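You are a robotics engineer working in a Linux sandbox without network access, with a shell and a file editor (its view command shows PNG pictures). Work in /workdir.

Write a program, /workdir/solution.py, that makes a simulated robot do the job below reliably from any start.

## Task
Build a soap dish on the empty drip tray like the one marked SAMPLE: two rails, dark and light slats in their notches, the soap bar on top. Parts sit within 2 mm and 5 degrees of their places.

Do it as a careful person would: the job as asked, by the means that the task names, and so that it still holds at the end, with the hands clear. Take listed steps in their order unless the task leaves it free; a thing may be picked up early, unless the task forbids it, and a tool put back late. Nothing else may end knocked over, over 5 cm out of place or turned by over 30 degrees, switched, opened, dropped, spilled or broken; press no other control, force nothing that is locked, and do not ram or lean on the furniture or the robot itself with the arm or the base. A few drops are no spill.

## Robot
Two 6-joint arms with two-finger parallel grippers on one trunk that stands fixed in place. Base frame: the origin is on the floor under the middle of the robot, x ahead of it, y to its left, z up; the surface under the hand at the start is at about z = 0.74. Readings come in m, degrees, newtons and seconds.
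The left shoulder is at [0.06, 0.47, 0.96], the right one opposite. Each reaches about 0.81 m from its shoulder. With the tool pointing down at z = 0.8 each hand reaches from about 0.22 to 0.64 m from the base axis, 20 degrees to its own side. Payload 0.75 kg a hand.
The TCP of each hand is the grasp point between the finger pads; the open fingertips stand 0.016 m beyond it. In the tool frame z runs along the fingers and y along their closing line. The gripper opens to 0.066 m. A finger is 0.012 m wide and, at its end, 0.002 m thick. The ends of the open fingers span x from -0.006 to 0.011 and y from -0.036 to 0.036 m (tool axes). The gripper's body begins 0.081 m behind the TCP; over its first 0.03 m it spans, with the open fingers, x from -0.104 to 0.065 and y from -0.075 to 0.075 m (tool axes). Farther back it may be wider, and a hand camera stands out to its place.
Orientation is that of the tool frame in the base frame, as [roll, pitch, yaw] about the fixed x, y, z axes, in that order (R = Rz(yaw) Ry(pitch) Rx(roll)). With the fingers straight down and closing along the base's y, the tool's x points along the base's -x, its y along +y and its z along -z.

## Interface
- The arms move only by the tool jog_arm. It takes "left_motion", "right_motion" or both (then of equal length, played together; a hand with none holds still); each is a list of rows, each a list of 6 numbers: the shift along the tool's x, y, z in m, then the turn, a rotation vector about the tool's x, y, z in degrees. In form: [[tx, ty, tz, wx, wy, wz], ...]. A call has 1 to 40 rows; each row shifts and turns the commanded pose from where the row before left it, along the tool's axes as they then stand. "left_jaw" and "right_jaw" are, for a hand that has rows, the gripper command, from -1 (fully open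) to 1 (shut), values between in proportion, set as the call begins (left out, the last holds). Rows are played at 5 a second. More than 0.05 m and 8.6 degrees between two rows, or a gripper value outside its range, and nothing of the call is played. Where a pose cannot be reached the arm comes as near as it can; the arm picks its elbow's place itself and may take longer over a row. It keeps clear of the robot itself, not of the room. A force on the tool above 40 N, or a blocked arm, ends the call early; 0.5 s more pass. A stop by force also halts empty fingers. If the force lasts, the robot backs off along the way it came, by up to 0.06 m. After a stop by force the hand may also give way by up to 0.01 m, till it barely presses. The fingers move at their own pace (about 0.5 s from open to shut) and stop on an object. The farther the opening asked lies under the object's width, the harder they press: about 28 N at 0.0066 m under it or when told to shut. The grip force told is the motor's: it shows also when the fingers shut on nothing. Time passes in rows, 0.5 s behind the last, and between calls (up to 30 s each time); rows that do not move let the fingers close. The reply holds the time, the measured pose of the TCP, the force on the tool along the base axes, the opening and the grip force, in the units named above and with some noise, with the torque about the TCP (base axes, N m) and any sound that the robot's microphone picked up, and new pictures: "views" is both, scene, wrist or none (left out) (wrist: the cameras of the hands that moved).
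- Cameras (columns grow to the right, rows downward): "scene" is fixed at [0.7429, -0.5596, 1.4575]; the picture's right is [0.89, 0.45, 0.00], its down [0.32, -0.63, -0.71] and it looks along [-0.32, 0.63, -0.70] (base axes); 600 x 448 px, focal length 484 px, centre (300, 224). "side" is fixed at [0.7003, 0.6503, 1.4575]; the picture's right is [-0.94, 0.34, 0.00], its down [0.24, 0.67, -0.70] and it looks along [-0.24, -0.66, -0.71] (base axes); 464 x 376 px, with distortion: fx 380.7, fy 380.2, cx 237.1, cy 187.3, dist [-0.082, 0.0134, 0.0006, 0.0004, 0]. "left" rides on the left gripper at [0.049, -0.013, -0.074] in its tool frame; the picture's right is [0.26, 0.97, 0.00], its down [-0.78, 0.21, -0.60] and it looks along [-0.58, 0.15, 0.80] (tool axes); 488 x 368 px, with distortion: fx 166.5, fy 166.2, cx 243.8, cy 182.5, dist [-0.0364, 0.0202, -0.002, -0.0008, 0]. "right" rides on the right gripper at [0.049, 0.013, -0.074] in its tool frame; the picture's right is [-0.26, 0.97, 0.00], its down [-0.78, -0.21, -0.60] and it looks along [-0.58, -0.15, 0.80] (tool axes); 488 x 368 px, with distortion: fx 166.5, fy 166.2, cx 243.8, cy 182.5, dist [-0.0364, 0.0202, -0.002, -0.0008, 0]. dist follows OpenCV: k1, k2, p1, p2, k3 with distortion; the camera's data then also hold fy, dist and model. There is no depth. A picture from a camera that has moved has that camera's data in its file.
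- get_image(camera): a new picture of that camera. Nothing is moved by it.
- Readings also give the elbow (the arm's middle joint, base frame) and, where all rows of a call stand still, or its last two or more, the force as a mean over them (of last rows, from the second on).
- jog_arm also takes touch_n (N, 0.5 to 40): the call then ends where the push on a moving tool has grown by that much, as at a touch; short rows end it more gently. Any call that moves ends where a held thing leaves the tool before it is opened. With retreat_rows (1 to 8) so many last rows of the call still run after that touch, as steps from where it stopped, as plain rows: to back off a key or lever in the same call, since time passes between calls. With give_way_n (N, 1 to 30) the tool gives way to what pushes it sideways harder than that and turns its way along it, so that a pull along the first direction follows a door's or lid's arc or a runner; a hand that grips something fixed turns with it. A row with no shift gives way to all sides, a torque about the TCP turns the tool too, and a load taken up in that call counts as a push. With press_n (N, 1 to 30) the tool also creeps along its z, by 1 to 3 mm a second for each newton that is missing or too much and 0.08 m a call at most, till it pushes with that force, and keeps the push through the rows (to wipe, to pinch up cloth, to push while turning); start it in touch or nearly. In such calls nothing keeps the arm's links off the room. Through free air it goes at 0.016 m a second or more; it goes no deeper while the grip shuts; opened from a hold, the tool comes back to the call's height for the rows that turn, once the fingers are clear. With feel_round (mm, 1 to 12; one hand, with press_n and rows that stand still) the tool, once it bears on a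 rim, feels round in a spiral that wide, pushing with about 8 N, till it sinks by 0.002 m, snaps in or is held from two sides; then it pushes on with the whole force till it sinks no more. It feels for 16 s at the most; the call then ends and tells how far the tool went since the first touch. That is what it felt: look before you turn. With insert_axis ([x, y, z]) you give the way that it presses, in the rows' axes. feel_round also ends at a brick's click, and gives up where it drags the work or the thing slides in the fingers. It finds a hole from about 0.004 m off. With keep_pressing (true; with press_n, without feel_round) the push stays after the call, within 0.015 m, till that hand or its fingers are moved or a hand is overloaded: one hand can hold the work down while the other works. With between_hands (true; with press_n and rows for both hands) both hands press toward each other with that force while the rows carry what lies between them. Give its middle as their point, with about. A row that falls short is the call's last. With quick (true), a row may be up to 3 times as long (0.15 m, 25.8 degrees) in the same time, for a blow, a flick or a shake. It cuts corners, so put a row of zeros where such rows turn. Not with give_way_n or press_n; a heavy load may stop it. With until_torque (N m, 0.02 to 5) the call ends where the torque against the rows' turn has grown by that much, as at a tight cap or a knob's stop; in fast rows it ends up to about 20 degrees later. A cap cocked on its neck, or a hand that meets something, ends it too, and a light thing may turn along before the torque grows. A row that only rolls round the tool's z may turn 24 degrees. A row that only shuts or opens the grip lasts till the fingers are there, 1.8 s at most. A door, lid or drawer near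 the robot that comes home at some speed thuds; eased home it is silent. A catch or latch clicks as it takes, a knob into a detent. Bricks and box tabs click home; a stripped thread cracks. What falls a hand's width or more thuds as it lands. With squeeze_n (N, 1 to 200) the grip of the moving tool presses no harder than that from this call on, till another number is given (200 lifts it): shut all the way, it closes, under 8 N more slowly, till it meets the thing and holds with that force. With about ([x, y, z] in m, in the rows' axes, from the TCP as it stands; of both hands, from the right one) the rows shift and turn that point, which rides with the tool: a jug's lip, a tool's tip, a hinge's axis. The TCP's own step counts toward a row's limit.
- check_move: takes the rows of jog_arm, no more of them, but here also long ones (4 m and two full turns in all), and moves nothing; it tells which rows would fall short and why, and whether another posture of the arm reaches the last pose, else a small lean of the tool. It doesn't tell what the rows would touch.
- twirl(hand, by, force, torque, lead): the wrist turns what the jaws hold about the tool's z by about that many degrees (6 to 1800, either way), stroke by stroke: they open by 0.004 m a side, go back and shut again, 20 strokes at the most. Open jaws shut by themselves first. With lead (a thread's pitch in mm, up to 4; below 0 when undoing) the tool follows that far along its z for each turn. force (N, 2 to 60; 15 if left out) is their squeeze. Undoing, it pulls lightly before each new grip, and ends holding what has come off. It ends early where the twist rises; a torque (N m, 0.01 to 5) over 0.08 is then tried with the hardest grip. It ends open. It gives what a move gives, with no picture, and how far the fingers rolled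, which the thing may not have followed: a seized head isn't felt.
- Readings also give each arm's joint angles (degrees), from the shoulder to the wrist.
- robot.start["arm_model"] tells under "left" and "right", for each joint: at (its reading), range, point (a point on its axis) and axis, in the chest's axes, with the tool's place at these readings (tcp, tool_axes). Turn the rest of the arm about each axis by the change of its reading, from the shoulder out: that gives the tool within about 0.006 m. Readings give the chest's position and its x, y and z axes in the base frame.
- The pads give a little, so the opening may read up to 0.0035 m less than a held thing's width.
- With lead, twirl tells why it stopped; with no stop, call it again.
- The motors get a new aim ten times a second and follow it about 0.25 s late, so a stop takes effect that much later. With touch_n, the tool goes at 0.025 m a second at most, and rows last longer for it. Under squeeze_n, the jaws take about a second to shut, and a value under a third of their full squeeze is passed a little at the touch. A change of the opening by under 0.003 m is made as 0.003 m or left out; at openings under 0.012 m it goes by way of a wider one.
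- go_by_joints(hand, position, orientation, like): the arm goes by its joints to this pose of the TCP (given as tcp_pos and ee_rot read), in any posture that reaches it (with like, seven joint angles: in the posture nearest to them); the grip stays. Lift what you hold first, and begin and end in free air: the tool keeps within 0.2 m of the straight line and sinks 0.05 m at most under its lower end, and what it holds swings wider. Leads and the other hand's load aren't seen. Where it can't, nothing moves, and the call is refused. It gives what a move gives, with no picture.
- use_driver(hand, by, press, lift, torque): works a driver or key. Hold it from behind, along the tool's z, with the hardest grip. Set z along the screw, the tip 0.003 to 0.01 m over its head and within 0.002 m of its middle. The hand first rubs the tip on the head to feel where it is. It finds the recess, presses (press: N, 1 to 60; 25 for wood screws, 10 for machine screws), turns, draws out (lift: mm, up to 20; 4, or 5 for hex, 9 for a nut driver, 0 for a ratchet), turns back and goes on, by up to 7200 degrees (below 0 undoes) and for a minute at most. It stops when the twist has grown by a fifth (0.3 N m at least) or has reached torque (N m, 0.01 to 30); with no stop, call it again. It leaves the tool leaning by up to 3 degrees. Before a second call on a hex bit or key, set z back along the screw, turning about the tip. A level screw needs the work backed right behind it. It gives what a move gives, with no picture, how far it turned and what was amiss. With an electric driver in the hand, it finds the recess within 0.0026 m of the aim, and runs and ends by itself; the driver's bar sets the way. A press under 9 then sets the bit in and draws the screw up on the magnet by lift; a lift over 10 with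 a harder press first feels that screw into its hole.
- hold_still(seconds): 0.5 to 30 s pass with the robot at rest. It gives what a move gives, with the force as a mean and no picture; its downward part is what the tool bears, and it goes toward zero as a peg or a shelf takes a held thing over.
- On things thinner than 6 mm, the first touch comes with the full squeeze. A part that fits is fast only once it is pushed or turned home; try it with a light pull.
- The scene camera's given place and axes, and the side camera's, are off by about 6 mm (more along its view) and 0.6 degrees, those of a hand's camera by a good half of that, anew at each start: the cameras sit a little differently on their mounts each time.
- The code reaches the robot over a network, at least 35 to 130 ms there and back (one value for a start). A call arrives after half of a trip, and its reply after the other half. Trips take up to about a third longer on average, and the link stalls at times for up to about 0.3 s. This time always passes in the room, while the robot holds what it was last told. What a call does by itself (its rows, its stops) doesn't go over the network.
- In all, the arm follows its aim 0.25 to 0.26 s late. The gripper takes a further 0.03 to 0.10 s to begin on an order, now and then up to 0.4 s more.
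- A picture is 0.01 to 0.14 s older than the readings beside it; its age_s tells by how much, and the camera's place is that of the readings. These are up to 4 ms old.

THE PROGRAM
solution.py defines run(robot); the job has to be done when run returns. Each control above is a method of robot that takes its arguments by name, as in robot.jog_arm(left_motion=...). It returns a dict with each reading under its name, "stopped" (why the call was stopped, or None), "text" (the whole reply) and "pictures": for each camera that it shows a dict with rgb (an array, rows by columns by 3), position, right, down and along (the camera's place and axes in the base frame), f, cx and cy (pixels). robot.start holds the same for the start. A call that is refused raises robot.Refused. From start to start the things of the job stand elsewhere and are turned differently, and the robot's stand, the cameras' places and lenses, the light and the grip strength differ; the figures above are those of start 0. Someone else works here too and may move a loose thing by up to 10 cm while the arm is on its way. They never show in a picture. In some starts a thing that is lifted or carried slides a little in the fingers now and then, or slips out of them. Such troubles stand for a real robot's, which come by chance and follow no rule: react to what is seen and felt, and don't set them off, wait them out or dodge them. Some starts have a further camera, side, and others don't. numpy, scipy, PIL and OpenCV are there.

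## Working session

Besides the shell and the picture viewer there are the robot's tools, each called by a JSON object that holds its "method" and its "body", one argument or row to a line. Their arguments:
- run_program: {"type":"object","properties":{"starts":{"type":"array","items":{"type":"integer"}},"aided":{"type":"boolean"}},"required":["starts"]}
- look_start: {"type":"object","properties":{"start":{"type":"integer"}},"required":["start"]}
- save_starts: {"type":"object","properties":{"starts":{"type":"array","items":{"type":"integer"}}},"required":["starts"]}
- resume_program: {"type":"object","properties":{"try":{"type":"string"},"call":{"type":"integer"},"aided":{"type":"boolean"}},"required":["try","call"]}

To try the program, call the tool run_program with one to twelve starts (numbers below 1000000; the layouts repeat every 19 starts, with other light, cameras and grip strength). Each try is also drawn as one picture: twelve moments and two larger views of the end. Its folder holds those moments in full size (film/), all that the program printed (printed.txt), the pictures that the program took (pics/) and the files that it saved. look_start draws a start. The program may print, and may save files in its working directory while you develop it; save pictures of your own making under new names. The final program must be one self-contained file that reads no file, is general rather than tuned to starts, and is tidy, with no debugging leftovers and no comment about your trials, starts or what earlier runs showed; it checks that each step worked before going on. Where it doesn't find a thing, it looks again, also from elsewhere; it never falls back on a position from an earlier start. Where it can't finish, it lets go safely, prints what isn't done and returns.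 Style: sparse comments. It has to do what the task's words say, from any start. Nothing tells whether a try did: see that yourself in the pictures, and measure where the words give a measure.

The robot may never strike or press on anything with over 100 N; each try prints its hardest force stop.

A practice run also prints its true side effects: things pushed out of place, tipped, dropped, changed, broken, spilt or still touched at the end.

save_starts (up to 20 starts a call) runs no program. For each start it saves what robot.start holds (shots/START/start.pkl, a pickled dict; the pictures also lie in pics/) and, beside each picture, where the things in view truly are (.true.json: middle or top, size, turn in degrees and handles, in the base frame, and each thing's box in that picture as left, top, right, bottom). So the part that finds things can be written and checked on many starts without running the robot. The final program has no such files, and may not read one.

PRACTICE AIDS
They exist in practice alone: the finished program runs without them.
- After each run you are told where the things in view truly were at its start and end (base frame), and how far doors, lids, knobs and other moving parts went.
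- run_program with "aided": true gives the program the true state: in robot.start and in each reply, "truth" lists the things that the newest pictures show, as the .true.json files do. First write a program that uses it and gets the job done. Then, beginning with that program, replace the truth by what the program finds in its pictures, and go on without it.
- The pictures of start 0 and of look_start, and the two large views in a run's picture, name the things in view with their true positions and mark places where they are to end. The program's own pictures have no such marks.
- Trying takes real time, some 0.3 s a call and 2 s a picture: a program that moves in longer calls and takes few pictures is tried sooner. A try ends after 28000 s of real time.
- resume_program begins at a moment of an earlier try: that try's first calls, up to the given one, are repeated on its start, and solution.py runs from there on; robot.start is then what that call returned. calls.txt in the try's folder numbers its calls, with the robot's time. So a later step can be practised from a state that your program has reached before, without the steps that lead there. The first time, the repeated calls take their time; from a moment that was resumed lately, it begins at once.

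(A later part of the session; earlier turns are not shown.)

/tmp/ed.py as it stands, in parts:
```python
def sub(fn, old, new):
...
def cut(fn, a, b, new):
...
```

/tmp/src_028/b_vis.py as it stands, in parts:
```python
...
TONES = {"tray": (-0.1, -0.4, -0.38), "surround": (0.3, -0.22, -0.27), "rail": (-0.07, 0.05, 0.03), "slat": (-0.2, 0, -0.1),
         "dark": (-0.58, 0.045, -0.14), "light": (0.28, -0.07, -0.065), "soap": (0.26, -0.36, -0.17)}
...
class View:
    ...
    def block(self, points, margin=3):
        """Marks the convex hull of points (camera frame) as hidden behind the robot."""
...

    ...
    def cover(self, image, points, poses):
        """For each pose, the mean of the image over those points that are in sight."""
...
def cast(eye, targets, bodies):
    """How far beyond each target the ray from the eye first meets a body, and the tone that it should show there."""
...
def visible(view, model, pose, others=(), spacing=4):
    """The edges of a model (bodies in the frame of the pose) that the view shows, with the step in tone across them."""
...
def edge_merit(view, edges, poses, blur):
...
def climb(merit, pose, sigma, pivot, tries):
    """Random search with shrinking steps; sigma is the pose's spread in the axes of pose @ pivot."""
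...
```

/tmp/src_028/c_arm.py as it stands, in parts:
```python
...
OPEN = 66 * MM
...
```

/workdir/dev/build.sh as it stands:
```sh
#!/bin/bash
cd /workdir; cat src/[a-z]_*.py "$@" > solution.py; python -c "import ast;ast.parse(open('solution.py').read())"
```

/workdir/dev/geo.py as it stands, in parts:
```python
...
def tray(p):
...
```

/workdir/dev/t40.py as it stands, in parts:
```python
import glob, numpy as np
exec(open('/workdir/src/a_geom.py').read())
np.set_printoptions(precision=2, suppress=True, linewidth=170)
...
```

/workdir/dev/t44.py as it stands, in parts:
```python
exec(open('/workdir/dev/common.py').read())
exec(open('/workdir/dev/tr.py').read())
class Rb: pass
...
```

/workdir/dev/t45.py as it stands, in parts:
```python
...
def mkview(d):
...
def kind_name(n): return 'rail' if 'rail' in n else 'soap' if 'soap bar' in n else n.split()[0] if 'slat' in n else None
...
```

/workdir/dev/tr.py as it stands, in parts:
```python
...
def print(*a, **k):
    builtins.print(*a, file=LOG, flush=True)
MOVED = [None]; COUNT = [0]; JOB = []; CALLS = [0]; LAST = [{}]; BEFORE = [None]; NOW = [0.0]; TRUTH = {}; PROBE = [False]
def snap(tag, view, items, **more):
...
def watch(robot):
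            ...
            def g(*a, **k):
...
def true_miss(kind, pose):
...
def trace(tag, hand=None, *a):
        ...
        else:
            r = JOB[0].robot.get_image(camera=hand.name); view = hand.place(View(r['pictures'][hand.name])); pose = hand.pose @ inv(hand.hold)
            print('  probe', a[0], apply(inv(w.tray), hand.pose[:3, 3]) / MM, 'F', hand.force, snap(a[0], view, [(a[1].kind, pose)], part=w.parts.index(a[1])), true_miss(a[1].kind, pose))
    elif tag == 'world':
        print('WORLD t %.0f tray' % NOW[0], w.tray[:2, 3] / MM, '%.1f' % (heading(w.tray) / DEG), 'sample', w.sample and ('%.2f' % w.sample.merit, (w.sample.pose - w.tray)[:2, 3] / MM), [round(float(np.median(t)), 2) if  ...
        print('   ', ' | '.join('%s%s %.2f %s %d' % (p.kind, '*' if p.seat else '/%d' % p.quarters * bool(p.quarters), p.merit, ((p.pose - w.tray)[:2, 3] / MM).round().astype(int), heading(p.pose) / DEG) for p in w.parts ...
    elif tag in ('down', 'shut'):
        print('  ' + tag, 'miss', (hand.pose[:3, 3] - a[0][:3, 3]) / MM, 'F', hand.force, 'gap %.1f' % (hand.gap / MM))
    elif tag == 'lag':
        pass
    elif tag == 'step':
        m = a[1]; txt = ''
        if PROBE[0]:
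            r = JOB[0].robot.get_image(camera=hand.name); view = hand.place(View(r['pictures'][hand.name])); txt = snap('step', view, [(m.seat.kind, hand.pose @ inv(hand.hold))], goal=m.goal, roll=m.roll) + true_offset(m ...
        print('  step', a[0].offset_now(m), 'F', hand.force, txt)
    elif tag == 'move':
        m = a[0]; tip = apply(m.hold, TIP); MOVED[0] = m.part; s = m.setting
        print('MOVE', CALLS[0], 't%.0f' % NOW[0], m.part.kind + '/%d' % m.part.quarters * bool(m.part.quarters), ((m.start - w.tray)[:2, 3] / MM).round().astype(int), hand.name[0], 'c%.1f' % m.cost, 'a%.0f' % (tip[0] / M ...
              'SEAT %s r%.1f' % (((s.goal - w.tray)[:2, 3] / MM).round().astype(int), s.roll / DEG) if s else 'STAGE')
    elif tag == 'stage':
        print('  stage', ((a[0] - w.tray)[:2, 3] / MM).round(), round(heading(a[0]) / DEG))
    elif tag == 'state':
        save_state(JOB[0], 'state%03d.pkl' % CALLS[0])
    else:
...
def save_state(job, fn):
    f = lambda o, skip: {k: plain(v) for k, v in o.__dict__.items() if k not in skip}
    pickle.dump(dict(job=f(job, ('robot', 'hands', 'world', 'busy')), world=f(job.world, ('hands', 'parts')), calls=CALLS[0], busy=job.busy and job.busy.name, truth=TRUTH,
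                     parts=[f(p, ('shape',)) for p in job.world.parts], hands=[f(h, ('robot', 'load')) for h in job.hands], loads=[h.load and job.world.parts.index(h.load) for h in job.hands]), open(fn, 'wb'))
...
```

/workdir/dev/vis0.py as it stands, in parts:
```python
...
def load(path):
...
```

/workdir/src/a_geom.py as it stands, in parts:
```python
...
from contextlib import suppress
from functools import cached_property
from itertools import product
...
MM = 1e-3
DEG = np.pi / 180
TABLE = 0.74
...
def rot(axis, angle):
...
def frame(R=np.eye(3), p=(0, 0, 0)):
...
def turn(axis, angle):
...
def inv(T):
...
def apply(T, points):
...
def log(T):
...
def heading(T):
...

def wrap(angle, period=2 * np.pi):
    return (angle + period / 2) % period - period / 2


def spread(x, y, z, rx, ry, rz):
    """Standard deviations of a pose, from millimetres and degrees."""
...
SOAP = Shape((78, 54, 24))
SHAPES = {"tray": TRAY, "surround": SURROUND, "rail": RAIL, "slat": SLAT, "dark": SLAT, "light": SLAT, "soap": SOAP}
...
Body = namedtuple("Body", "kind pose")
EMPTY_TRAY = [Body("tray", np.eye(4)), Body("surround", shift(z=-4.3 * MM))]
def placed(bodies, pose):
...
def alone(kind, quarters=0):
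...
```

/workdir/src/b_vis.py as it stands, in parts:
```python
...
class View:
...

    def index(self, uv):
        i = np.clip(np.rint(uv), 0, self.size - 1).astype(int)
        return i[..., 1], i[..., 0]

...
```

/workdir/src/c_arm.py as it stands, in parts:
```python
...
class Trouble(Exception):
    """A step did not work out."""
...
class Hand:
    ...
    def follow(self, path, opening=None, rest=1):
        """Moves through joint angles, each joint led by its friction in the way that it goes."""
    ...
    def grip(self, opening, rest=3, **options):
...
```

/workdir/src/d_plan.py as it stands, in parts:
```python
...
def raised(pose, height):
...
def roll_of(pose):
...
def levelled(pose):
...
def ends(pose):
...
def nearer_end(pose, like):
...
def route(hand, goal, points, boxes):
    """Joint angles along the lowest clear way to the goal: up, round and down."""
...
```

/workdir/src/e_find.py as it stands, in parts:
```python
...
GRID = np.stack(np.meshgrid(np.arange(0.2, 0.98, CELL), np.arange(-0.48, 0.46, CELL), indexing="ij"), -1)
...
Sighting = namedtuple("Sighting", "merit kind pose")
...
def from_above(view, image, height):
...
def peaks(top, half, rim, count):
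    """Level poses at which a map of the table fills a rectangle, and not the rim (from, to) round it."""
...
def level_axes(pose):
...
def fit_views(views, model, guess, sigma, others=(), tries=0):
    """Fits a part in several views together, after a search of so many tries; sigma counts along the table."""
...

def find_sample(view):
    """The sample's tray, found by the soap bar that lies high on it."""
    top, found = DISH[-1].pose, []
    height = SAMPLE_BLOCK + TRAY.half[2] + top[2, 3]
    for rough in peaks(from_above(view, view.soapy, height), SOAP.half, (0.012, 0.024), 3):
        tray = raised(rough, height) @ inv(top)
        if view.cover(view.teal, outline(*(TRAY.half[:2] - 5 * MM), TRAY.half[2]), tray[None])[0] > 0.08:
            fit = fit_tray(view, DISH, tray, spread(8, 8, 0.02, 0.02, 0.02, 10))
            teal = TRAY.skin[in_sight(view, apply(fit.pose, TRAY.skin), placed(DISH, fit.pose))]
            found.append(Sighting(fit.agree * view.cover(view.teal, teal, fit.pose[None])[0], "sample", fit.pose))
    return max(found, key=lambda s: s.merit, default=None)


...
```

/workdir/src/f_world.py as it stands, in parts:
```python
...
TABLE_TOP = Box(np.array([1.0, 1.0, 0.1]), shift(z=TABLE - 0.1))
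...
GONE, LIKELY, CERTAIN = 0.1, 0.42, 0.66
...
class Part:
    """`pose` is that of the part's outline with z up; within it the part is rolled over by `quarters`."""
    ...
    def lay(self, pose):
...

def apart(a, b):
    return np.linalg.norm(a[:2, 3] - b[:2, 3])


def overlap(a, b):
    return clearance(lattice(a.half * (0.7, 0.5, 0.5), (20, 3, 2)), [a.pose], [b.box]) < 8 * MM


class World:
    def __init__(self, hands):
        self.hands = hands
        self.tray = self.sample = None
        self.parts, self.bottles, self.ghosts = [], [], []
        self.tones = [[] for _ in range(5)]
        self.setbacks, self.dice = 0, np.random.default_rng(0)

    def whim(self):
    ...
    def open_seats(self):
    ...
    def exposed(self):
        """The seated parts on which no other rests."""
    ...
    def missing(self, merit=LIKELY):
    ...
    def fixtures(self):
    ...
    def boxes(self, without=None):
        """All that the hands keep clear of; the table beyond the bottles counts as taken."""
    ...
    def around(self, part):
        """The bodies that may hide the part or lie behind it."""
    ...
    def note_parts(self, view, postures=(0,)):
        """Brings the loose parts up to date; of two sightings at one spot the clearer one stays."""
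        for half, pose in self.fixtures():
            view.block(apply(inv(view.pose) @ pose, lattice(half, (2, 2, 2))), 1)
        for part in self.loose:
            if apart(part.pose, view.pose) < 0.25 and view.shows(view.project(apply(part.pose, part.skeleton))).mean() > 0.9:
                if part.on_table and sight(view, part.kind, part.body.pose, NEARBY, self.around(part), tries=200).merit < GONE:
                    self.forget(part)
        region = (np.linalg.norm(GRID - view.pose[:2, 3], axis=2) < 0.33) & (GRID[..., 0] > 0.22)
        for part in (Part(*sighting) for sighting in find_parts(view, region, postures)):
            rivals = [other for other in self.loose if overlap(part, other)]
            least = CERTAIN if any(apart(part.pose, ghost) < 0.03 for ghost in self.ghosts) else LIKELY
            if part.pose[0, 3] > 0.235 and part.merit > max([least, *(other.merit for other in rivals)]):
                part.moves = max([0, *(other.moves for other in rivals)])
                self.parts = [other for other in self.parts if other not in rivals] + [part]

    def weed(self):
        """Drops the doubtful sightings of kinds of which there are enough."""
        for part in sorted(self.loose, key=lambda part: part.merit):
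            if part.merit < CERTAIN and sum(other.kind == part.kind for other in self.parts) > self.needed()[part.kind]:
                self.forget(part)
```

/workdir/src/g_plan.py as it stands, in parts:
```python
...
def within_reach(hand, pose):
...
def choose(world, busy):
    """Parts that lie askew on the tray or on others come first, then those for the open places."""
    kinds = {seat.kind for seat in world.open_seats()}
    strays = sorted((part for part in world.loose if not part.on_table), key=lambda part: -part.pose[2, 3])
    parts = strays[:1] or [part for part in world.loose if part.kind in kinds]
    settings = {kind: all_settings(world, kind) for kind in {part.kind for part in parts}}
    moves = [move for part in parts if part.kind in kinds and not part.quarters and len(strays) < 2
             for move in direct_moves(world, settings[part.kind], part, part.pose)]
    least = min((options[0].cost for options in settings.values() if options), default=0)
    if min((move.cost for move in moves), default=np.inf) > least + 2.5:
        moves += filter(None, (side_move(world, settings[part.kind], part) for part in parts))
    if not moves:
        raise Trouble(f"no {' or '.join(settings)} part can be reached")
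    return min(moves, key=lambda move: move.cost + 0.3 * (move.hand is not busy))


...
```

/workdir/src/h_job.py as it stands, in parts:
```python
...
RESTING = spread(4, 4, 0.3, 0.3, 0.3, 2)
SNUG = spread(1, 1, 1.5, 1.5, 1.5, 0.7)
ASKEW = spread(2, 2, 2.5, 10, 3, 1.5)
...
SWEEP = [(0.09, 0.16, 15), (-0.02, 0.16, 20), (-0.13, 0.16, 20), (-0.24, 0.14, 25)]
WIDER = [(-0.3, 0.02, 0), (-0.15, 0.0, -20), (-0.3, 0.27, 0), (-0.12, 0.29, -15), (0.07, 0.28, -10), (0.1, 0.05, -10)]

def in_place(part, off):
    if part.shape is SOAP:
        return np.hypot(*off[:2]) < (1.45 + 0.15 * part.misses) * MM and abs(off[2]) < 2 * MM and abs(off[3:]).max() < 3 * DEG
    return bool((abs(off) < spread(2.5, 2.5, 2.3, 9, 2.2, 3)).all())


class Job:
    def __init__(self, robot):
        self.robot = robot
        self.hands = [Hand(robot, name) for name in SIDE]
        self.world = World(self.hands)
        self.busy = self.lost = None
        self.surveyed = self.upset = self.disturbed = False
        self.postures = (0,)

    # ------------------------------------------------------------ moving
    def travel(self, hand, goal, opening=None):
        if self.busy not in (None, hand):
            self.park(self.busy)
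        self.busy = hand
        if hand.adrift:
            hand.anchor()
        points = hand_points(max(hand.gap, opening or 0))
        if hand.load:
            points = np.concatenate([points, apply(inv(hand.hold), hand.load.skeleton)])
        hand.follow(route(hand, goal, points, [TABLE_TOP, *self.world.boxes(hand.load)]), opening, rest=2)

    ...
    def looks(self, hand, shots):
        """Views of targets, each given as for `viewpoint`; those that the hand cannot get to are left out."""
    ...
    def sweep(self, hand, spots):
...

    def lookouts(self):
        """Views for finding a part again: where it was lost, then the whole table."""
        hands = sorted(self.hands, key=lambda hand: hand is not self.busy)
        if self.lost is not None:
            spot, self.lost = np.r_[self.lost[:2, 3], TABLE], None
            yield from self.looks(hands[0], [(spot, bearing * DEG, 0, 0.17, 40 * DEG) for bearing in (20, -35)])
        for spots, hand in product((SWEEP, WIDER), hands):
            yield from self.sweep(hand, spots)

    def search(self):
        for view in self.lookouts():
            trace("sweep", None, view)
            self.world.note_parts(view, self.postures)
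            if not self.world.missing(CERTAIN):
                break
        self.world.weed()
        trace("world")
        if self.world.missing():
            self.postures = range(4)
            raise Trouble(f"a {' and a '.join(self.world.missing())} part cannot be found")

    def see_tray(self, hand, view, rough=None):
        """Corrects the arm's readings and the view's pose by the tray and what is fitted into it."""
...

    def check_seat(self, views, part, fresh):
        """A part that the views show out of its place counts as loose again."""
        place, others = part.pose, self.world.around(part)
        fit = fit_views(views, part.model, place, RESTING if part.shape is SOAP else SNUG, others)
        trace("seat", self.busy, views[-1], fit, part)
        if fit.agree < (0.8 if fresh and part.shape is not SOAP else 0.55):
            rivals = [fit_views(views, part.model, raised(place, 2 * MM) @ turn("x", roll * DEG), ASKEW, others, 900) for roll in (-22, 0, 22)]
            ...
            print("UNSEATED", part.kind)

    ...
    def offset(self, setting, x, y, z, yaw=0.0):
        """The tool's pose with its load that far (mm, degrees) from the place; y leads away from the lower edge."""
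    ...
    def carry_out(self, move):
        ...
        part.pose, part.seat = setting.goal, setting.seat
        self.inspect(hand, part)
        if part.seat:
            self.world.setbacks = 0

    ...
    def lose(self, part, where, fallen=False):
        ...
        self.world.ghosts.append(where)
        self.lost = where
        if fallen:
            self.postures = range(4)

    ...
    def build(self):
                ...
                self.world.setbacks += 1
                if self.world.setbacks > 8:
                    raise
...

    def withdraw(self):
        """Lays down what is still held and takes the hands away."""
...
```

```bash
cd /workdir; cat > dev/t46.py <<'EOF'
__name__ = 'x'; exec(open('/workdir/dev/t45.py').read())
np.set_printoptions(precision=1)
good = []
for f, a, b in pickle.load(open('/tmp/seats.pkl', 'rb')):
    views = [mkview(a), mkview(b)]; w = World([]); w.tray = b['tray']
    for kind, pose, seat in b['parts']:
        p = Part(1, kind, pose); p.seat = None if seat is None else Body(kind, seat); w.parts.append(p)
    T = [t for t in b['truth'] if t['name'] == 'drip tray']
    if not T: continue
    tr = min(ends(frame(rot('z', T[0]['yaw'] * DEG), T[0]['centre'])), key=lambda e: abs(wrap(heading(e) - heading(w.tray))))
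    for p in w.exposed():
        place, others = p.pose, w.around(p); g = tr @ p.seat.pose
        ts = [t for t in b['truth'] if kind_name(t['name']) == p.kind]
        if not ts: continue
        t = min(ts, key=lambda t: np.linalg.norm(t['centre'] - g[:3, 3])); off = apply(inv(g), t['centre']) / MM
        bad = abs(off[2]) > 1.5 or (t.get('tilt') or 0) > 4 or np.hypot(*off[:2]) > 3
        fit = fit_views(views, p.model, place, RESTING if p.shape is SOAP else SNUG, others)
        if fit.agree < 0.8 or bad:
            rivals = [fit_views(views, p.model, raised(place, 2 * MM) @ turn('x', r * DEG) @ turn('y', pi * DEG), ASKEW, others, 900) for r, pi in ((-22, 0), (22, 0), (0, 0), (0, -5), (0, 5))]
            r = max(rivals, key=lambda r: r.agree)
            print(f[14:-4], p.kind, 'BAD' if bad else 'ok ', off, t.get('tilt'), 'base %.2f' % fit.agree, 'rivals', [int(r.agree * 100) for r in rivals], log(inv(place) @ r.pose) * U, in_place(p, log(inv(place) @ r.pose)))
        else: good.append(fit.agree)
print(len(good), np.percentile(good, [0, 10, 50]) * 100)
EOF
time python dev/t46.py | sed 's/  */ /g'
```

```text
024_start0/v057 dark BAD [-0. -1. 1.] 11 base 0.65 rivals [85, 61, 75, 79, 73] [ 0.7 0.1 0.8 -9.8 0.4 -0.4] False
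024_start12/v117 soap ok [0. 0. 0.] 0 base 0.78 rivals [82, 90, 87, 86, 87] [ 0.2 -0.1 0.3 2.5 -0.5 0.6] True
024_start5/v067 light BAD [0. 0. 2.] 22 base 0.36 rivals [96, 56, 94, 93, 91] [ 0.4 0.4 2.7 -22.6 -0.1 0.1] False
024_start8/v109 soap ok [0. 0. 0.] 0 base 0.78 rivals [71, 67, 81, 80, 80] [ 0.1 -0.2 0.5 -1. -0.3 0. ] True
024_start9/v037 rail BAD [0. 3. 2.] 53 base 0.34 rivals [28, 88, 52, 44, 47] [-0.1 -3. 1.4 48.4 -0.2 0.2] False
025_start11/v032 rail BAD [-3. -9. 8.] 0 base 0.20 rivals [22, 27, 20, 25, 11] [-1.3 1.8 -3.5 26.9 1.8 0.1] False
025_start32/v113 soap ok [ 1. -1. 0.] 0 base 0.79 rivals [85, 85, 83, 84, 84] [ 1.1 -1.1 0.2 2.5 0.5 0.9] False
025_start33/v068 rail BAD [3. 4. 3.] 90 base 0.38 rivals [33, 23, 41, 38, 48] [ 3.2 0.1 -0.3 -2.4 1.8 -0.6] False
025_start34/v076 light ok [0. 0. 0.] 0 base 0.79 rivals [81, 74, 82, 80, 82] [-0.1 0.1 0.8 1.2 0.3 1.3] True
025_start34/v130 dark ok [ 1. -1. 0.] 0 base 0.72 rivals [54, 68, 66, 61, 63] [-0. -1.2 1.2 -2.6 -1.8 -1. ] True
025_start34/v130 dark ok [0. 0. 0.] 0 base 0.63 rivals [46, 59, 55, 63, 58] [ 0.5 -0.3 -0.4 0.2 -1.3 0.9] True
025_start34/v146 dark ok [0. 0. 0.] 0 base 0.79 rivals [47, 69, 73, 79, 70] [-0.1 -0.3 -0.3 0.1 -1.1 0.7] True
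025_start36/v088 light BAD [1. 0. 3.] 6 base 0.61 rivals [80, 86, 85, 84, 84] [-0.1 0.7 1.9 7.4 -4.1 1.9] False
025_start36/v104 dark ok [1. 0. 0.] 0 base 0.61 rivals [30, 56, 53, 55, 49] [-0.1 1.2 -1.2 1.1 -0.4 0.2] True
025_start36/v104 soap BAD [0. 0. 3.] 5 base 0.63 rivals [83, 81, 84, 84, 83] [ 0.5 -0.1 2. -4.9 1. 0.8] False
025_start37/v038 rail BAD [-1. 3. 3.] 22 base 0.44 rivals [70, 92, 97, 73, 95] [ 0.7 -1.8 2.9 22.1 -0.7 -0.1] False
025_start9/v090 light BAD [0. 0. 3.] 6 base 0.59 rivals [72, 87, 88, 83, 80] [-0. -1.2 2.2 -3.2 -4.2 -2. ] False
025_start9/v114 dark ok [0. 0. 0.] 0 base 0.76 rivals [81, 73, 86, 83, 81] [ 0.1 0.3 -0.8 -1.3 -0.3 -0.8] True
025_start9/v114 dark ok [ 1. -0. 0.] 0 base 0.76 rivals [74, 74, 71, 76, 70] [-0.8 -0.1 0.2 4.1 -0.3 -0.2] True
238 [80. 84.5 92.4]
real	0m44.397s
user	1m19.479s
sys	0m0.561s
```

```bash
cd /workdir; cat > /tmp/e6.py <<'EOF'
import sys; sys.path.insert(0,'/tmp')
from ed import *
sub('a_geom.py', 'from functools import', 'from copy import copy\nfrom functools import')
sub('b_vis.py', '''    def index(self, uv):''', '''    def rays(self, uv):
        """Points at unit depth behind pixels, in the base frame."""
        lens = np.array([[self.f[0], 0, self.c[0]], [0, self.f[1], self.c[1]], [0, 0, 1]])
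        flat = cv2.undistortPoints(np.float64(uv).reshape(-1, 1, 2), lens, self.k)[:, 0]
        return apply(self.pose, np.c_[flat, np.ones(len(flat))])

    def index(self, uv):''')
sub('e_find.py', '''def find_sample(view):''', '''def strangeness(view, kind, bodies):
    """From -1 to 1 for each pixel: whether that kind of part explains its tone better than the known bodies do."""
    tone = view.tone[::2, ::2]
    known = cast(view.pose[:3, 3], view.rays(np.argwhere(np.ones(tone.shape[:2]))[:, ::-1] * 2), bodies)[1].reshape(tone.shape)

    def misfit(expected, darkest):
        miss = tone - expected
        miss = miss - np.clip(miss[..., :1], darkest, 0.1) * [1, -0.08, -0.1]
        return np.minimum(((miss / [0.13, 0.06, 0.08]) ** 2).sum(2), 9)

    odds = np.tanh((misfit(known, -0.25) - misfit(TONES[kind], -0.65)) / 3).astype(np.float32)
    return cv2.resize(cv2.morphologyEx(odds, cv2.MORPH_OPEN, np.ones((2, 2))), tuple(view.size))


def find_stray(views, kind, bodies, region):
    """A part that lies in any way on or against the known bodies: first by its colour, then by its edges."""
    shape, maps = SHAPES[kind], [strangeness(view, kind, bodies) for view in views]
    skin = np.random.default_rng(0).permutation(shape.skin)[:150]

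    def colour(poses, _=None):
        return np.mean([view.cover(odds, skin, poses) for view, odds in zip(views, maps)], axis=0)

    roughs, half = [], shape.half[:2] * [0.8, 1]
    for height in (12 * MM, 26 * MM, 42 * MM):
        top = np.mean([from_above(view, np.maximum(odds, 0), height) for view, odds in zip(views, maps)], axis=0)
        for rough in peaks(top * region, half, (0.013, 0.025), 3):
            roughs.append(climb(lambda poses, _: 2 * colour(poses), raised(rough, height), spread(12, 4, 6, 10, 10, 6), np.eye(4), 600))
    roughs = sorted(roughs, key=lambda pose: -colour(pose[None])[0])
    roughs = [pose for k, pose in enumerate(roughs) if all(apart(pose, other) > 0.012 for other in roughs[:k])][:3]
    found = []
    for rough, roll in product(roughs, np.arange(0, 180 if shape is SOAP else 360, 45) * DEG):
        guess = levelled(rough) @ turn("x", roll)
        edges, pivot = [visible(view, alone(kind), guess, bodies, 6) for view in views], level_axes(guess)

        def merit(poses, blur):
            return colour(poses) + np.mean([edge_merit(view, e, poses, blur) for view, e in zip(views, edges)], axis=0)

        fit = fit_views(views, alone(kind), climb(merit, guess, spread(5, 3, 4, 15, 5, 3), pivot, 700), ASKEW, bodies)
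        found.append(Sighting(fit.agree + 0.3 * min(colour(fit.pose[None])[0], 0.3), kind, fit.pose))
    return max(found, key=lambda sighting: sighting.merit, default=None)


def find_sample(view):''')
cut('f_world.py', "def apart(a, b):", "def overlap", "")
sub('a_geom.py', "def wrap(angle", '''def apart(a, b):
    return np.linalg.norm(a[:2, 3] - b[:2, 3])


def wrap(angle''')
sub('f_world.py', '''        for half, pose in self.fixtures():
            view.block(''', '''        view = copy(view)
        view.blocked = view.blocked.copy()
        for half, pose in self.fixtures():
            view.block(''')
sub('f_world.py', '''    def weed(self):''', '''    def note_strays(self, views, spot):
        for kind in self.missing(CERTAIN):
            doubtful = [part for part in self.loose if part.kind == kind and part.merit < CERTAIN]
            known = placed(EMPTY_TRAY, self.tray) + [part.body for part in self.parts if part not in doubtful]
            sighting = find_stray(views, kind, known, np.linalg.norm(GRID - spot[:2], axis=2) < 0.16)
            trace("stray", None, views, kind, known, spot, sighting)
            if sighting and sighting.merit > CERTAIN:
                part = Part(*sighting)
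                self.parts = [other for other in self.parts if other not in doubtful or not overlap(part, other)] + [part]
                for seat in self.open_seats():
                    place = nearer_end(self.tray @ seat.pose, part.pose)
                    if seat.kind == kind and not part.quarters and in_place(part, log(inv(place) @ part.pose)):
                        part.pose, part.seat = place, seat

    def weed(self):''')
cut('h_job.py', "def in_place(part, off):", "class Job:", "")
sub('f_world.py', "class World:", '''def in_place(part, off):
    if part.shape is SOAP:
        return np.hypot(*off[:2]) < (1.45 + 0.15 * part.misses) * MM and abs(off[2]) < 1.5 * MM and abs(off[3:]).max() < 3.5 * DEG
    return bool((abs(off) < spread(2.5, 2.5, 1.8, 9, 2.5, 3)).all())


class World:''')
cut('h_job.py', "    def lookouts(self):", "        self.world.weed()\n        trace", '''    def rummage(self, hand, spot):
        """Looks at a spot from three sides, for parts on the table and for such as lie on other things."""
        views = []
        for view in self.looks(hand, [(spot, bearing * DEG, 0, 0.14, 33 * DEG) for bearing in (5, -45, 45)]):
            if np.linalg.norm(spot - self.world.tray[:3, 3]) < 0.12:
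                self.see_tray(hand, view)
            views.append(view)
            self.world.note_parts(view, self.postures)
            yield
        if len(views) > 1:
            self.world.note_strays(views, spot)
            yield

    def lookouts(self):
        """The steps of a search: where the part was lost, the tray, then the whole table."""
        hands = sorted(self.hands, key=lambda hand: hand is not self.busy)
        if self.lost is not None:
            lost, self.lost = self.lost, None
            near = self.world.tray if apart(lost, self.world.tray) < 0.08 else lost
            yield from self.rummage(hands[0], np.r_[near[:2, 3], TABLE + 10 * MM])
        yield from self.rummage(hands[self.world.setbacks % 2 == 0], self.world.tray[:3, 3])
        for spots, hand in product((SWEEP, WIDER), hands):
            for view in self.sweep(hand, spots):
                trace("sweep", None, view)
                yield self.world.note_parts(view, self.postures)

    def search(self):
        for _ in self.lookouts():
            if not self.world.missing(CERTAIN):
                break
''')
sub('h_job.py', '''        hand.follow(route(hand, goal, points, [TABLE_TOP, *self.world.boxes(hand.load)]), opening, rest=2)''',
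'''        unknown = 55 * MM if self.surveyed and self.world.missing() else 0
        floor = TABLE_TOP._replace(pose=raised(TABLE_TOP.pose, unknown))
        hand.follow(route(hand, goal, points, [floor, *self.world.boxes(hand.load)]), opening, rest=2)''')
cut('h_job.py', "    def check_seat(self", "        self.disturbed = False\n\n    # ---", '''    def check_seat(self, views, part):
        """A part that the views show out of its place counts as loose again."""
        place, others = part.pose, self.world.around(part)
        fit = fit_views(views, part.model, place, RESTING if part.shape is SOAP else SNUG, others)
        trace("seat", self.busy, views[-1], fit, part)
        if fit.agree < 0.8:
            rival = max((fit_views(views, part.model, raised(place, 2 * MM) @ turn("x", roll * DEG), ASKEW, others, 900)
                         for roll in (-22, 0, 22)), key=lambda fit: fit.agree)
            fit = rival if rival.agree > fit.agree + 0.13 else fit
            trace("seat", self.busy, views[-1], fit, part)
        if fit.agree < 0.55:
            self.lose(part, place, fallen=True)
            print("UNSEATED, lost", part.kind)
        elif not in_place(part, log(inv(place) @ fit.pose)):
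            part.lay(fit.pose)
            part.seat, part.misses = None, part.misses + 1
            print("UNSEATED", part.kind)

    def inspect(self, hand):
        views, middle = [], raised(self.world.tray, 10 * MM)[:3, 3]
        for view in self.looks(hand, [(middle, bearing * DEG, 0, 0.085) for bearing in (-40, 35)]):
            self.see_tray(hand, view)
            views.append(view)
        if not views:
            raise Trouble("the dish cannot be inspected")
        for part in self.world.exposed():
            self.check_seat(views, part)
''')
sub('h_job.py', '''        self.inspect(hand, part)
        if part.seat:''', '''        self.inspect(hand)
        if part in self.world.parts and part.seat:''')
sub('h_job.py', '''        self.lost = where
''', '''        self.lost = where
        self.disturbed |= apart(where, self.world.tray) < 0.15
''')
sub('g_plan.py', '''    moves = [move for part in parts if part.kind in kinds and not part.quarters and len(strays) < 2
''', '''    direct = len(strays) < 2 and all(part.misses < 2 for part in strays)
    moves = [move for part in parts if direct and part.kind in kinds and not part.quarters
''')
EOF
python /tmp/e6.py
python - <<'EOF'
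s=open('/workdir/dev/tr.py').read()
s=s.replace("""    elif tag == 'lag':
        pass
""","""    elif tag == 'lag':
        LAGS.append([*(hand.pose - a[0])[:3, 3] / MM, hand.q[2] / DEG]); np.save('lags.npy', LAGS)
    elif tag == 'stray':
        views, kind, known, spot, s = a; COUNT[0] += 1
        pickle.dump(dict(views=[dict(rgb=v.rgb, f=v.f, c=v.c, k=v.k, pose=v.pose, given=v.given, blocked=np.packbits(v.blocked)) for v in views], kind=kind, known=[tuple(b) for b in known], spot=spot,
                         found=s and tuple(s), truth=LAST[0].get('truth'), tray=w.tray, true_tray=TRUTH.get('tray')), open('stray%03d.pkl' % COUNT[0], 'wb'))
        print('STRAY', kind, COUNT[0], s and ('%.2f' % s.merit, 'roll %.0f pitch %.0f' % (roll_of(s.pose) / DEG, np.arcsin(s.pose[2, 0]) / DEG), true_miss(kind, s.pose)))
""").replace("MOVED = [None];","LAGS = []; MOVED = [None];")
open('/workdir/dev/tr.py','w').write(s)
EOF
cat > dev/x9.py <<'EOF'


def run(robot):
    robot = watch(robot); job = Job(robot); JOB.append(job); rng = np.random.default_rng(int(abs(robot.start['left_tcp_pos'][0]) * 1e4)); real = job.hover; left = [5]; last = [None]
    def hover(setting, x, y, z):
        hand, w = setting.hand, job.world
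        key = (hand.load.kind, len(w.seated))
        if left[0] and key != last[0] and rng.random() < 0.7:
            last[0] = key
            others = [p for p in w.loose if p is not hand.load]
            for _ in range(60):
                c = w.tray[:3, 3] + rng.uniform(-1, 1, 3) * [0.07, 0.09, 0]
                if others and rng.random() < 0.12: c = others[rng.integers(len(others))].pose[:3, 3] + rng.uniform(-1, 1, 3) * [0.02, 0.02, 0]
                top = max([TABLE + 0.016] + [p.pose[2, 3] + p.half[2] for p in w.parts if p is not hand.load])
                tool = frame(rot('z', rng.uniform(-0.7, 0.7)), [c[0], c[1], top + rng.uniform(0.028, 0.045)]) @ frame(job.offset(setting, 0, 0, 0)[:3, :3])
                if within_reach(hand, tool): break
            job.travel(hand, tool); left[0] -= 1
            print('DROP', hand.load.kind, ((tool - w.tray)[:3, 3] / MM).round()); hand.grip(OPEN)
            raise Trouble('dropped on purpose')
        return real(setting, x, y, z)
    job.hover = hover
    try:
        job.build()
    except Exception as e:
        import traceback; print('GAVE UP', traceback.format_exc()); builtins.print(repr(e)[:100])
    job.withdraw()
    builtins.print('seated', len(job.world.seated), 't', NOW[0])
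EOF
sed -i 's/\^MOVE\\|STOP/^MOVE\\|^DROP\\|^STRAY\\|^short\\|STOP/' dev/dg.sh; sed -i 's/if self.world.setbacks > 8/if self.world.setbacks > 8/' src/h_job.py; dev/build.sh dev/tr.py dev/x9.py; sed -n '/^def make/,/return/p' dev/pt.py
```

```text
def make(s,rng,moved):
    r=Fake(); r.start=pickle.load(open(f'/workdir/shots/{s}/start.pkl','rb')); job=Job(r); JOB[:]=[job]; w=job.world
    L=truth_of(s); tr=[x for x in L if x['name']=='drip tray'][0]; w.tray=frame(rot('z',-90*DEG),tr['centre'])
    w.sample=find_sample(View(r.start['pictures']['scene'])); w.tones=[[-.5],[.2],[-.5],[.2],[-.5]]
    w.bottles=[Sighting(1,'bottle',on_table(*(w.tray[:2,3]+np.array(o)*MM),0,.05)) for o in ((-140,-335),(-50,-315),(45,-345))]
    w.parts=[Part(2,kind_name(x['name']),frame(rot('z',x['yaw']*DEG),x['centre'])) for x in L if kind_name(x['name'])]
    for h in job.hands: h.error[6:8]=rng.normal(size=2)*5*MM*(moved>0)
    for k in rng.permutation(len(w.parts))[:moved]:
        p=w.parts[k]
        for _ in range(100):
            a=rng.uniform(0,7); d=rng.uniform(.05,.1); P=shift(d*np.cos(a),d*np.sin(a))@p.pose@turn('z',rng.uniform(-.5,.5))
            o=(P-w.tray)[:2,3]
            if clearance(cloud(p.shape.corners/MM,8),[P],w.boxes(p))>15*MM and -.32<o[0]<.15 and -.28<o[1]<.3: p.pose=P; break
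    return job
```

{"method": "run_program", "body": {
  "starts": [40,42,46],
  "aided": true
}}

```text
start 40: the program ran to its end; ended at 136 s after 37 calls; force stops 0; side effects: none; picture: runs/029_start40/film.png
truly, at the start (base frame, m): notched rail middle [0.323, -0.141, 0.75], turned -171.0 degrees; notched rail middle [0.412, -0.275, 0.75], turned 36.0 degrees; dark slat middle [0.379, 0.148, 0.749], turned -60.0 degrees; light slat middle [0.732, 0.199, 0.749], turned -61.0 degrees; dark slat middle [0.349, 0.036, 0.749], turned -80.0 degrees; light slat middle [0.651, 0.166, 0.749], turned -115.0 degrees; dark slat middle [0.404, 0.25, 0.749], turned -25.0 degrees; spearmint soap bar middle [0.475, 0.142, 0.752], turned -13.0 degrees; drip tray middle [0.588, -0.02, 0.748], turned -90.0 degrees; rosemary scent bottle middle [0.448, -0.355, 0.788], turned -87.0 degrees; spearmint scent bottle middle [0.538, -0.335, 0.788], turned -86.0 degrees
truly, at the end (base frame, m): notched rail middle [0.323, -0.141, 0.75], turned -171.0 degrees; notched rail middle [0.412, -0.275, 0.75], turned 36.0 degrees; dark slat middle [0.379, 0.148, 0.749], turned -60.0 degrees; light slat middle [0.732, 0.199, 0.749], turned -61.0 degrees; dark slat middle [0.349, 0.036, 0.749], turned -80.0 degrees; light slat middle [0.651, 0.166, 0.749], turned -115.0 degrees; dark slat middle [0.404, 0.25, 0.749], turned -25.0 degrees; spearmint soap bar middle [0.475, 0.142, 0.752], turned -13.0 degrees; rosemary scent bottle middle [0.448, -0.355, 0.788], turned -87.0 degrees; spearmint scent bottle middle [0.538, -0.335, 0.788], turned -86.0 degrees; eucalyptus scent bottle middle [0.633, -0.365, 0.788], turned -96.0 degrees
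AttributeError("Can't get local object 'run.<locals>.hover'")
seated 0 t 135.6

start 42: the program ran to its end; ended at 137 s after 37 calls; force stops 0; side effects: none; picture: runs/029_start42/film.png
truly, at the start (base frame, m): notched rail middle [0.534, -0.178, 0.75], turned 17.0 degrees; notched rail middle [0.49, -0.002, 0.75], turned 92.0 degrees; dark slat middle [0.355, 0.06, 0.749], turned -10.0 degrees; light slat middle [0.428, 0.159, 0.749], turned -88.0 degrees; dark slat middle [0.351, 0.228, 0.749], turned 45.0 degrees; light slat middle [0.517, 0.216, 0.749], turned 20.0 degrees; dark slat middle [0.314, -0.117, 0.749], turned 66.0 degrees; spearmint soap bar middle [0.516, 0.136, 0.752], turned 143.0 degrees; rosemary scent bottle middle [0.448, -0.355, 0.788], turned -87.0 degrees; drip tray middle [0.588, -0.02, 0.748], turned -90.0 degrees; spearmint scent bottle middle [0.538, -0.335, 0.788], turned -86.0 degrees
truly, at the end (base frame, m): notched rail middle [0.534, -0.178, 0.75], turned 17.0 degrees; notched rail middle [0.49, -0.002, 0.75], turned 92.0 degrees; dark slat middle [0.355, 0.06, 0.749], turned -10.0 degrees; light slat middle [0.428, 0.159, 0.749], turned -88.0 degrees; dark slat middle [0.351, 0.228, 0.749], turned 45.0 degrees; light slat middle [0.517, 0.216, 0.749], turned 20.0 degrees; dark slat middle [0.314, -0.117, 0.749], turned 66.0 degrees; spearmint soap bar middle [0.516, 0.136, 0.752], turned 143.0 degrees; rosemary scent bottle middle [0.448, -0.355, 0.788], turned -87.0 degrees; spearmint scent bottle middle [0.538, -0.335, 0.788], turned -86.0 degrees; eucalyptus scent bottle middle [0.633, -0.365, 0.788], turned -96.0 degrees
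AttributeError("Can't get local object 'run.<locals>.hover'")
seated 0 t 137.2

start 46: the program ran to its end; ended at 138 s after 37 calls; force stops 0; side effects: none; picture: runs/029_start46/film.png
truly, at the start (base frame, m): notched rail middle [0.368, -0.207, 0.75], turned -114.0 degrees; notched rail middle [0.497, -0.228, 0.75], turned 176.0 degrees; dark slat middle [0.388, -0.07, 0.749], turned -180.0 degrees; light slat middle [0.541, 0.248, 0.749], turned -135.0 degrees; dark slat middle [0.447, 0.004, 0.749], turned 127.0 degrees; light slat middle [0.334, 0.134, 0.749], turned -2.0 degrees; dark slat middle [0.466, 0.153, 0.749], turned 102.0 degrees; spearmint soap bar middle [0.576, 0.131, 0.752], turned -155.0 degrees; rosemary scent bottle middle [0.448, -0.355, 0.788], turned -87.0 degrees; drip tray middle [0.588, -0.02, 0.748], turned -90.0 degrees; spearmint scent bottle middle [0.538, -0.335, 0.788], turned -86.0 degrees
truly, at the end (base frame, m): notched rail middle [0.368, -0.207, 0.75], turned -114.0 degrees; notched rail middle [0.497, -0.228, 0.75], turned 176.0 degrees; dark slat middle [0.388, -0.07, 0.749], turned -180.0 degrees; light slat middle [0.541, 0.248, 0.749], turned -135.0 degrees; dark slat middle [0.447, 0.004, 0.749], turned 127.0 degrees; light slat middle [0.334, 0.134, 0.749], turned -2.0 degrees; dark slat middle [0.466, 0.153, 0.749], turned 102.0 degrees; spearmint soap bar middle [0.576, 0.131, 0.752], turned -155.0 degrees; rosemary scent bottle middle [0.448, -0.355, 0.788], turned -87.0 degrees; spearmint scent bottle middle [0.538, -0.335, 0.788], turned -86.0 degrees; eucalyptus scent bottle middle [0.633, -0.365, 0.788], turned -96.0 degrees
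AttributeError("Can't get local object 'run.<locals>.hover'")
seated 0 t 137.8
```

```bash
cd /workdir; sed -i "s/f(job, ('robot', 'hands', 'world', 'busy'))/f(job, ('robot', 'hands', 'world', 'busy', 'hover'))/" dev/tr.py; sed -i 's/w.tones=\[\[-.5\],\[.2\],\[-.5\],\[.2\],\[-.5\]\]/w.tones=[[v]*6 for v in (-.6,.2,-.6,.2,-.6)]/' dev/pt.py; dev/build.sh dev/tr.py dev/x9.py; timeout 500 python dev/pt.py 0 0 2>&1 | tail -22 | cut -c1-170
```

```text
0 4s r r>0/24 r d l l>0/12p23 l d d s
1 3s r r d l l d d>0/33 d s
2 4s r rr19 d l>-32/42 l l>0/0p19 l d d>0/33 d s
3 3s r r d l lp28 d d s
4 6s r rr19 d l l>16/33 l d d>0/24 d s>0/33 s
5 4s r r>0/0 rr19 d l l d d s
6 1s r r d l l d d s
7 6s r rr19 d l l d d>0/33 d s
8 4s r rr19 d l l>0/33 l d d s>0/33 s
9 4s r r>0/33 rr22 d l l d d>16/24 dr16 s>0/12p14 s
10 3s r>-26/33 r r>0/33 r d l l d d s
11 3s r>0/33 r r>-26/33 r d l l d d s
12 5s r r>-52/33 r d l l>0/33 l d d s
13 6s r rr19 d l l d d>16/33 d s>0/33 s
14 5s r r>26/24 rr19 d l l d d>0/33 d s
15 2s r r d l l d d s>0/33 s
16 2s r r d l l>0/33 l d d s
17 5s r r>0/12 rr19 d l l d d>0/33 d s
18 3s r r>0/33 r d l l d d s
```

{"method": "run_program", "body": {
  "starts": [40,42,46],
  "aided": true
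}}

```text
start 40: the program ran to its end; ended at 1045 s after 341 calls; force stops 0; side effects: none; picture: runs/030_start40/film.png
truly, at the start (base frame, m): notched rail middle [0.323, -0.141, 0.75], turned -171.0 degrees; notched rail middle [0.412, -0.275, 0.75], turned 36.0 degrees; dark slat middle [0.379, 0.148, 0.749], turned -60.0 degrees; light slat middle [0.732, 0.199, 0.749], turned -61.0 degrees; dark slat middle [0.349, 0.036, 0.749], turned -80.0 degrees; light slat middle [0.651, 0.166, 0.749], turned -115.0 degrees; dark slat middle [0.404, 0.25, 0.749], turned -25.0 degrees; spearmint soap bar middle [0.475, 0.142, 0.752], turned -13.0 degrees; drip tray middle [0.588, -0.02, 0.748], turned -90.0 degrees; rosemary scent bottle middle [0.448, -0.355, 0.788], turned -87.0 degrees; spearmint scent bottle middle [0.538, -0.335, 0.788], turned -86.0 degrees
truly, at the end (base frame, m): notched rail middle [0.662, 0.056, 0.754], turned 66.0 degrees; notched rail middle [0.562, -0.018, 0.758], turned -90.0 degrees; dark slat middle [0.379, 0.148, 0.749], turned -60.0 degrees; light slat middle [0.732, 0.199, 0.749], turned -61.0 degrees; dark slat middle [0.304, 0.098, 0.749], turned -79.0 degrees; light slat middle [0.647, 0.168, 0.749], turned -116.0 degrees; dark slat middle [0.404, 0.25, 0.749], turned -25.0 degrees; spearmint soap bar middle [0.475, 0.142, 0.752], turned -13.0 degrees; rosemary scent bottle middle [0.448, -0.355, 0.788], turned -87.0 degrees; spearmint scent bottle middle [0.538, -0.335, 0.788], turned -86.0 degrees; eucalyptus scent bottle middle [0.633, -0.365, 0.788], turned -96.0 degrees
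Trouble('no rail part can be reached')
seated 1 t 1045.0

start 42: the program ran to its end; ended at 1682 s after 601 calls; force stops 0; side effects: none; picture: runs/030_start42/film.png
truly, at the start (base frame, m): notched rail middle [0.534, -0.178, 0.75], turned 17.0 degrees; notched rail middle [0.49, -0.002, 0.75], turned 92.0 degrees; dark slat middle [0.355, 0.06, 0.749], turned -10.0 degrees; light slat middle [0.428, 0.159, 0.749], turned -88.0 degrees; dark slat middle [0.351, 0.228, 0.749], turned 45.0 degrees; light slat middle [0.517, 0.216, 0.749], turned 20.0 degrees; dark slat middle [0.314, -0.117, 0.749], turned 66.0 degrees; spearmint soap bar middle [0.516, 0.136, 0.752], turned 143.0 degrees; rosemary scent bottle middle [0.448, -0.355, 0.788], turned -87.0 degrees; drip tray middle [0.588, -0.02, 0.748], turned -90.0 degrees; spearmint scent bottle middle [0.538, -0.335, 0.788], turned -86.0 degrees
truly, at the end (base frame, m): notched rail middle [0.56, -0.02, 0.758], turned 90.0 degrees; notched rail middle [0.614, -0.02, 0.758], turned 90.0 degrees; dark slat middle [0.586, 0.032, 0.767], turned 180.0 degrees; light slat middle [0.586, -0.046, 0.767], turned 0.0 degrees; dark slat middle [0.586, -0.02, 0.767], turned 0.0 degrees; light slat middle [0.586, 0.006, 0.767], turned 0.0 degrees; dark slat middle [0.586, -0.072, 0.767], turned 180.0 degrees; spearmint soap bar middle [0.587, -0.019, 0.788], turned -89.0 degrees; rosemary scent bottle middle [0.448, -0.355, 0.788], turned -87.0 degrees; spearmint scent bottle middle [0.538, -0.335, 0.788], turned -86.0 degrees; eucalyptus scent bottle middle [0.633, -0.365, 0.788], turned -96.0 degrees
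seated 8 t 1681.9

start 46: the program ran to its end; ended at 1878 s after 701 calls; force stops 0; side effects: none; picture: runs/030_start46/film.png
truly, at the start (base frame, m): notched rail middle [0.368, -0.207, 0.75], turned -114.0 degrees; notched rail middle [0.497, -0.228, 0.75], turned 176.0 degrees; dark slat middle [0.388, -0.07, 0.749], turned -180.0 degrees; light slat middle [0.541, 0.248, 0.749], turned -135.0 degrees; dark slat middle [0.447, 0.004, 0.749], turned 127.0 degrees; light slat middle [0.334, 0.134, 0.749], turned -2.0 degrees; dark slat middle [0.466, 0.153, 0.749], turned 102.0 degrees; spearmint soap bar middle [0.576, 0.131, 0.752], turned -155.0 degrees; rosemary scent bottle middle [0.448, -0.355, 0.788], turned -87.0 degrees; drip tray middle [0.588, -0.02, 0.748], turned -90.0 degrees; spearmint scent bottle middle [0.538, -0.335, 0.788], turned -86.0 degrees
truly, at the end (base frame, m): notched rail middle [0.562, -0.02, 0.758], turned 90.0 degrees; notched rail middle [0.616, -0.019, 0.758], turned -90.0 degrees; dark slat middle [0.588, -0.071, 0.767], turned 0.0 degrees; light slat middle [0.589, -0.046, 0.767], turned -180.0 degrees; dark slat middle [0.589, -0.019, 0.767], turned 0.0 degrees; light slat middle [0.588, 0.007, 0.767], turned -180.0 degrees; dark slat middle [0.589, 0.032, 0.767], turned -180.0 degrees; spearmint soap bar middle [0.589, -0.019, 0.788], turned 89.0 degrees; rosemary scent bottle middle [0.448, -0.355, 0.788], turned -87.0 degrees; spearmint scent bottle middle [0.538, -0.335, 0.788], turned -86.0 degrees; eucalyptus scent bottle middle [0.633, -0.365, 0.788], turned -96.0 degrees
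seated 8 t 1877.6
```

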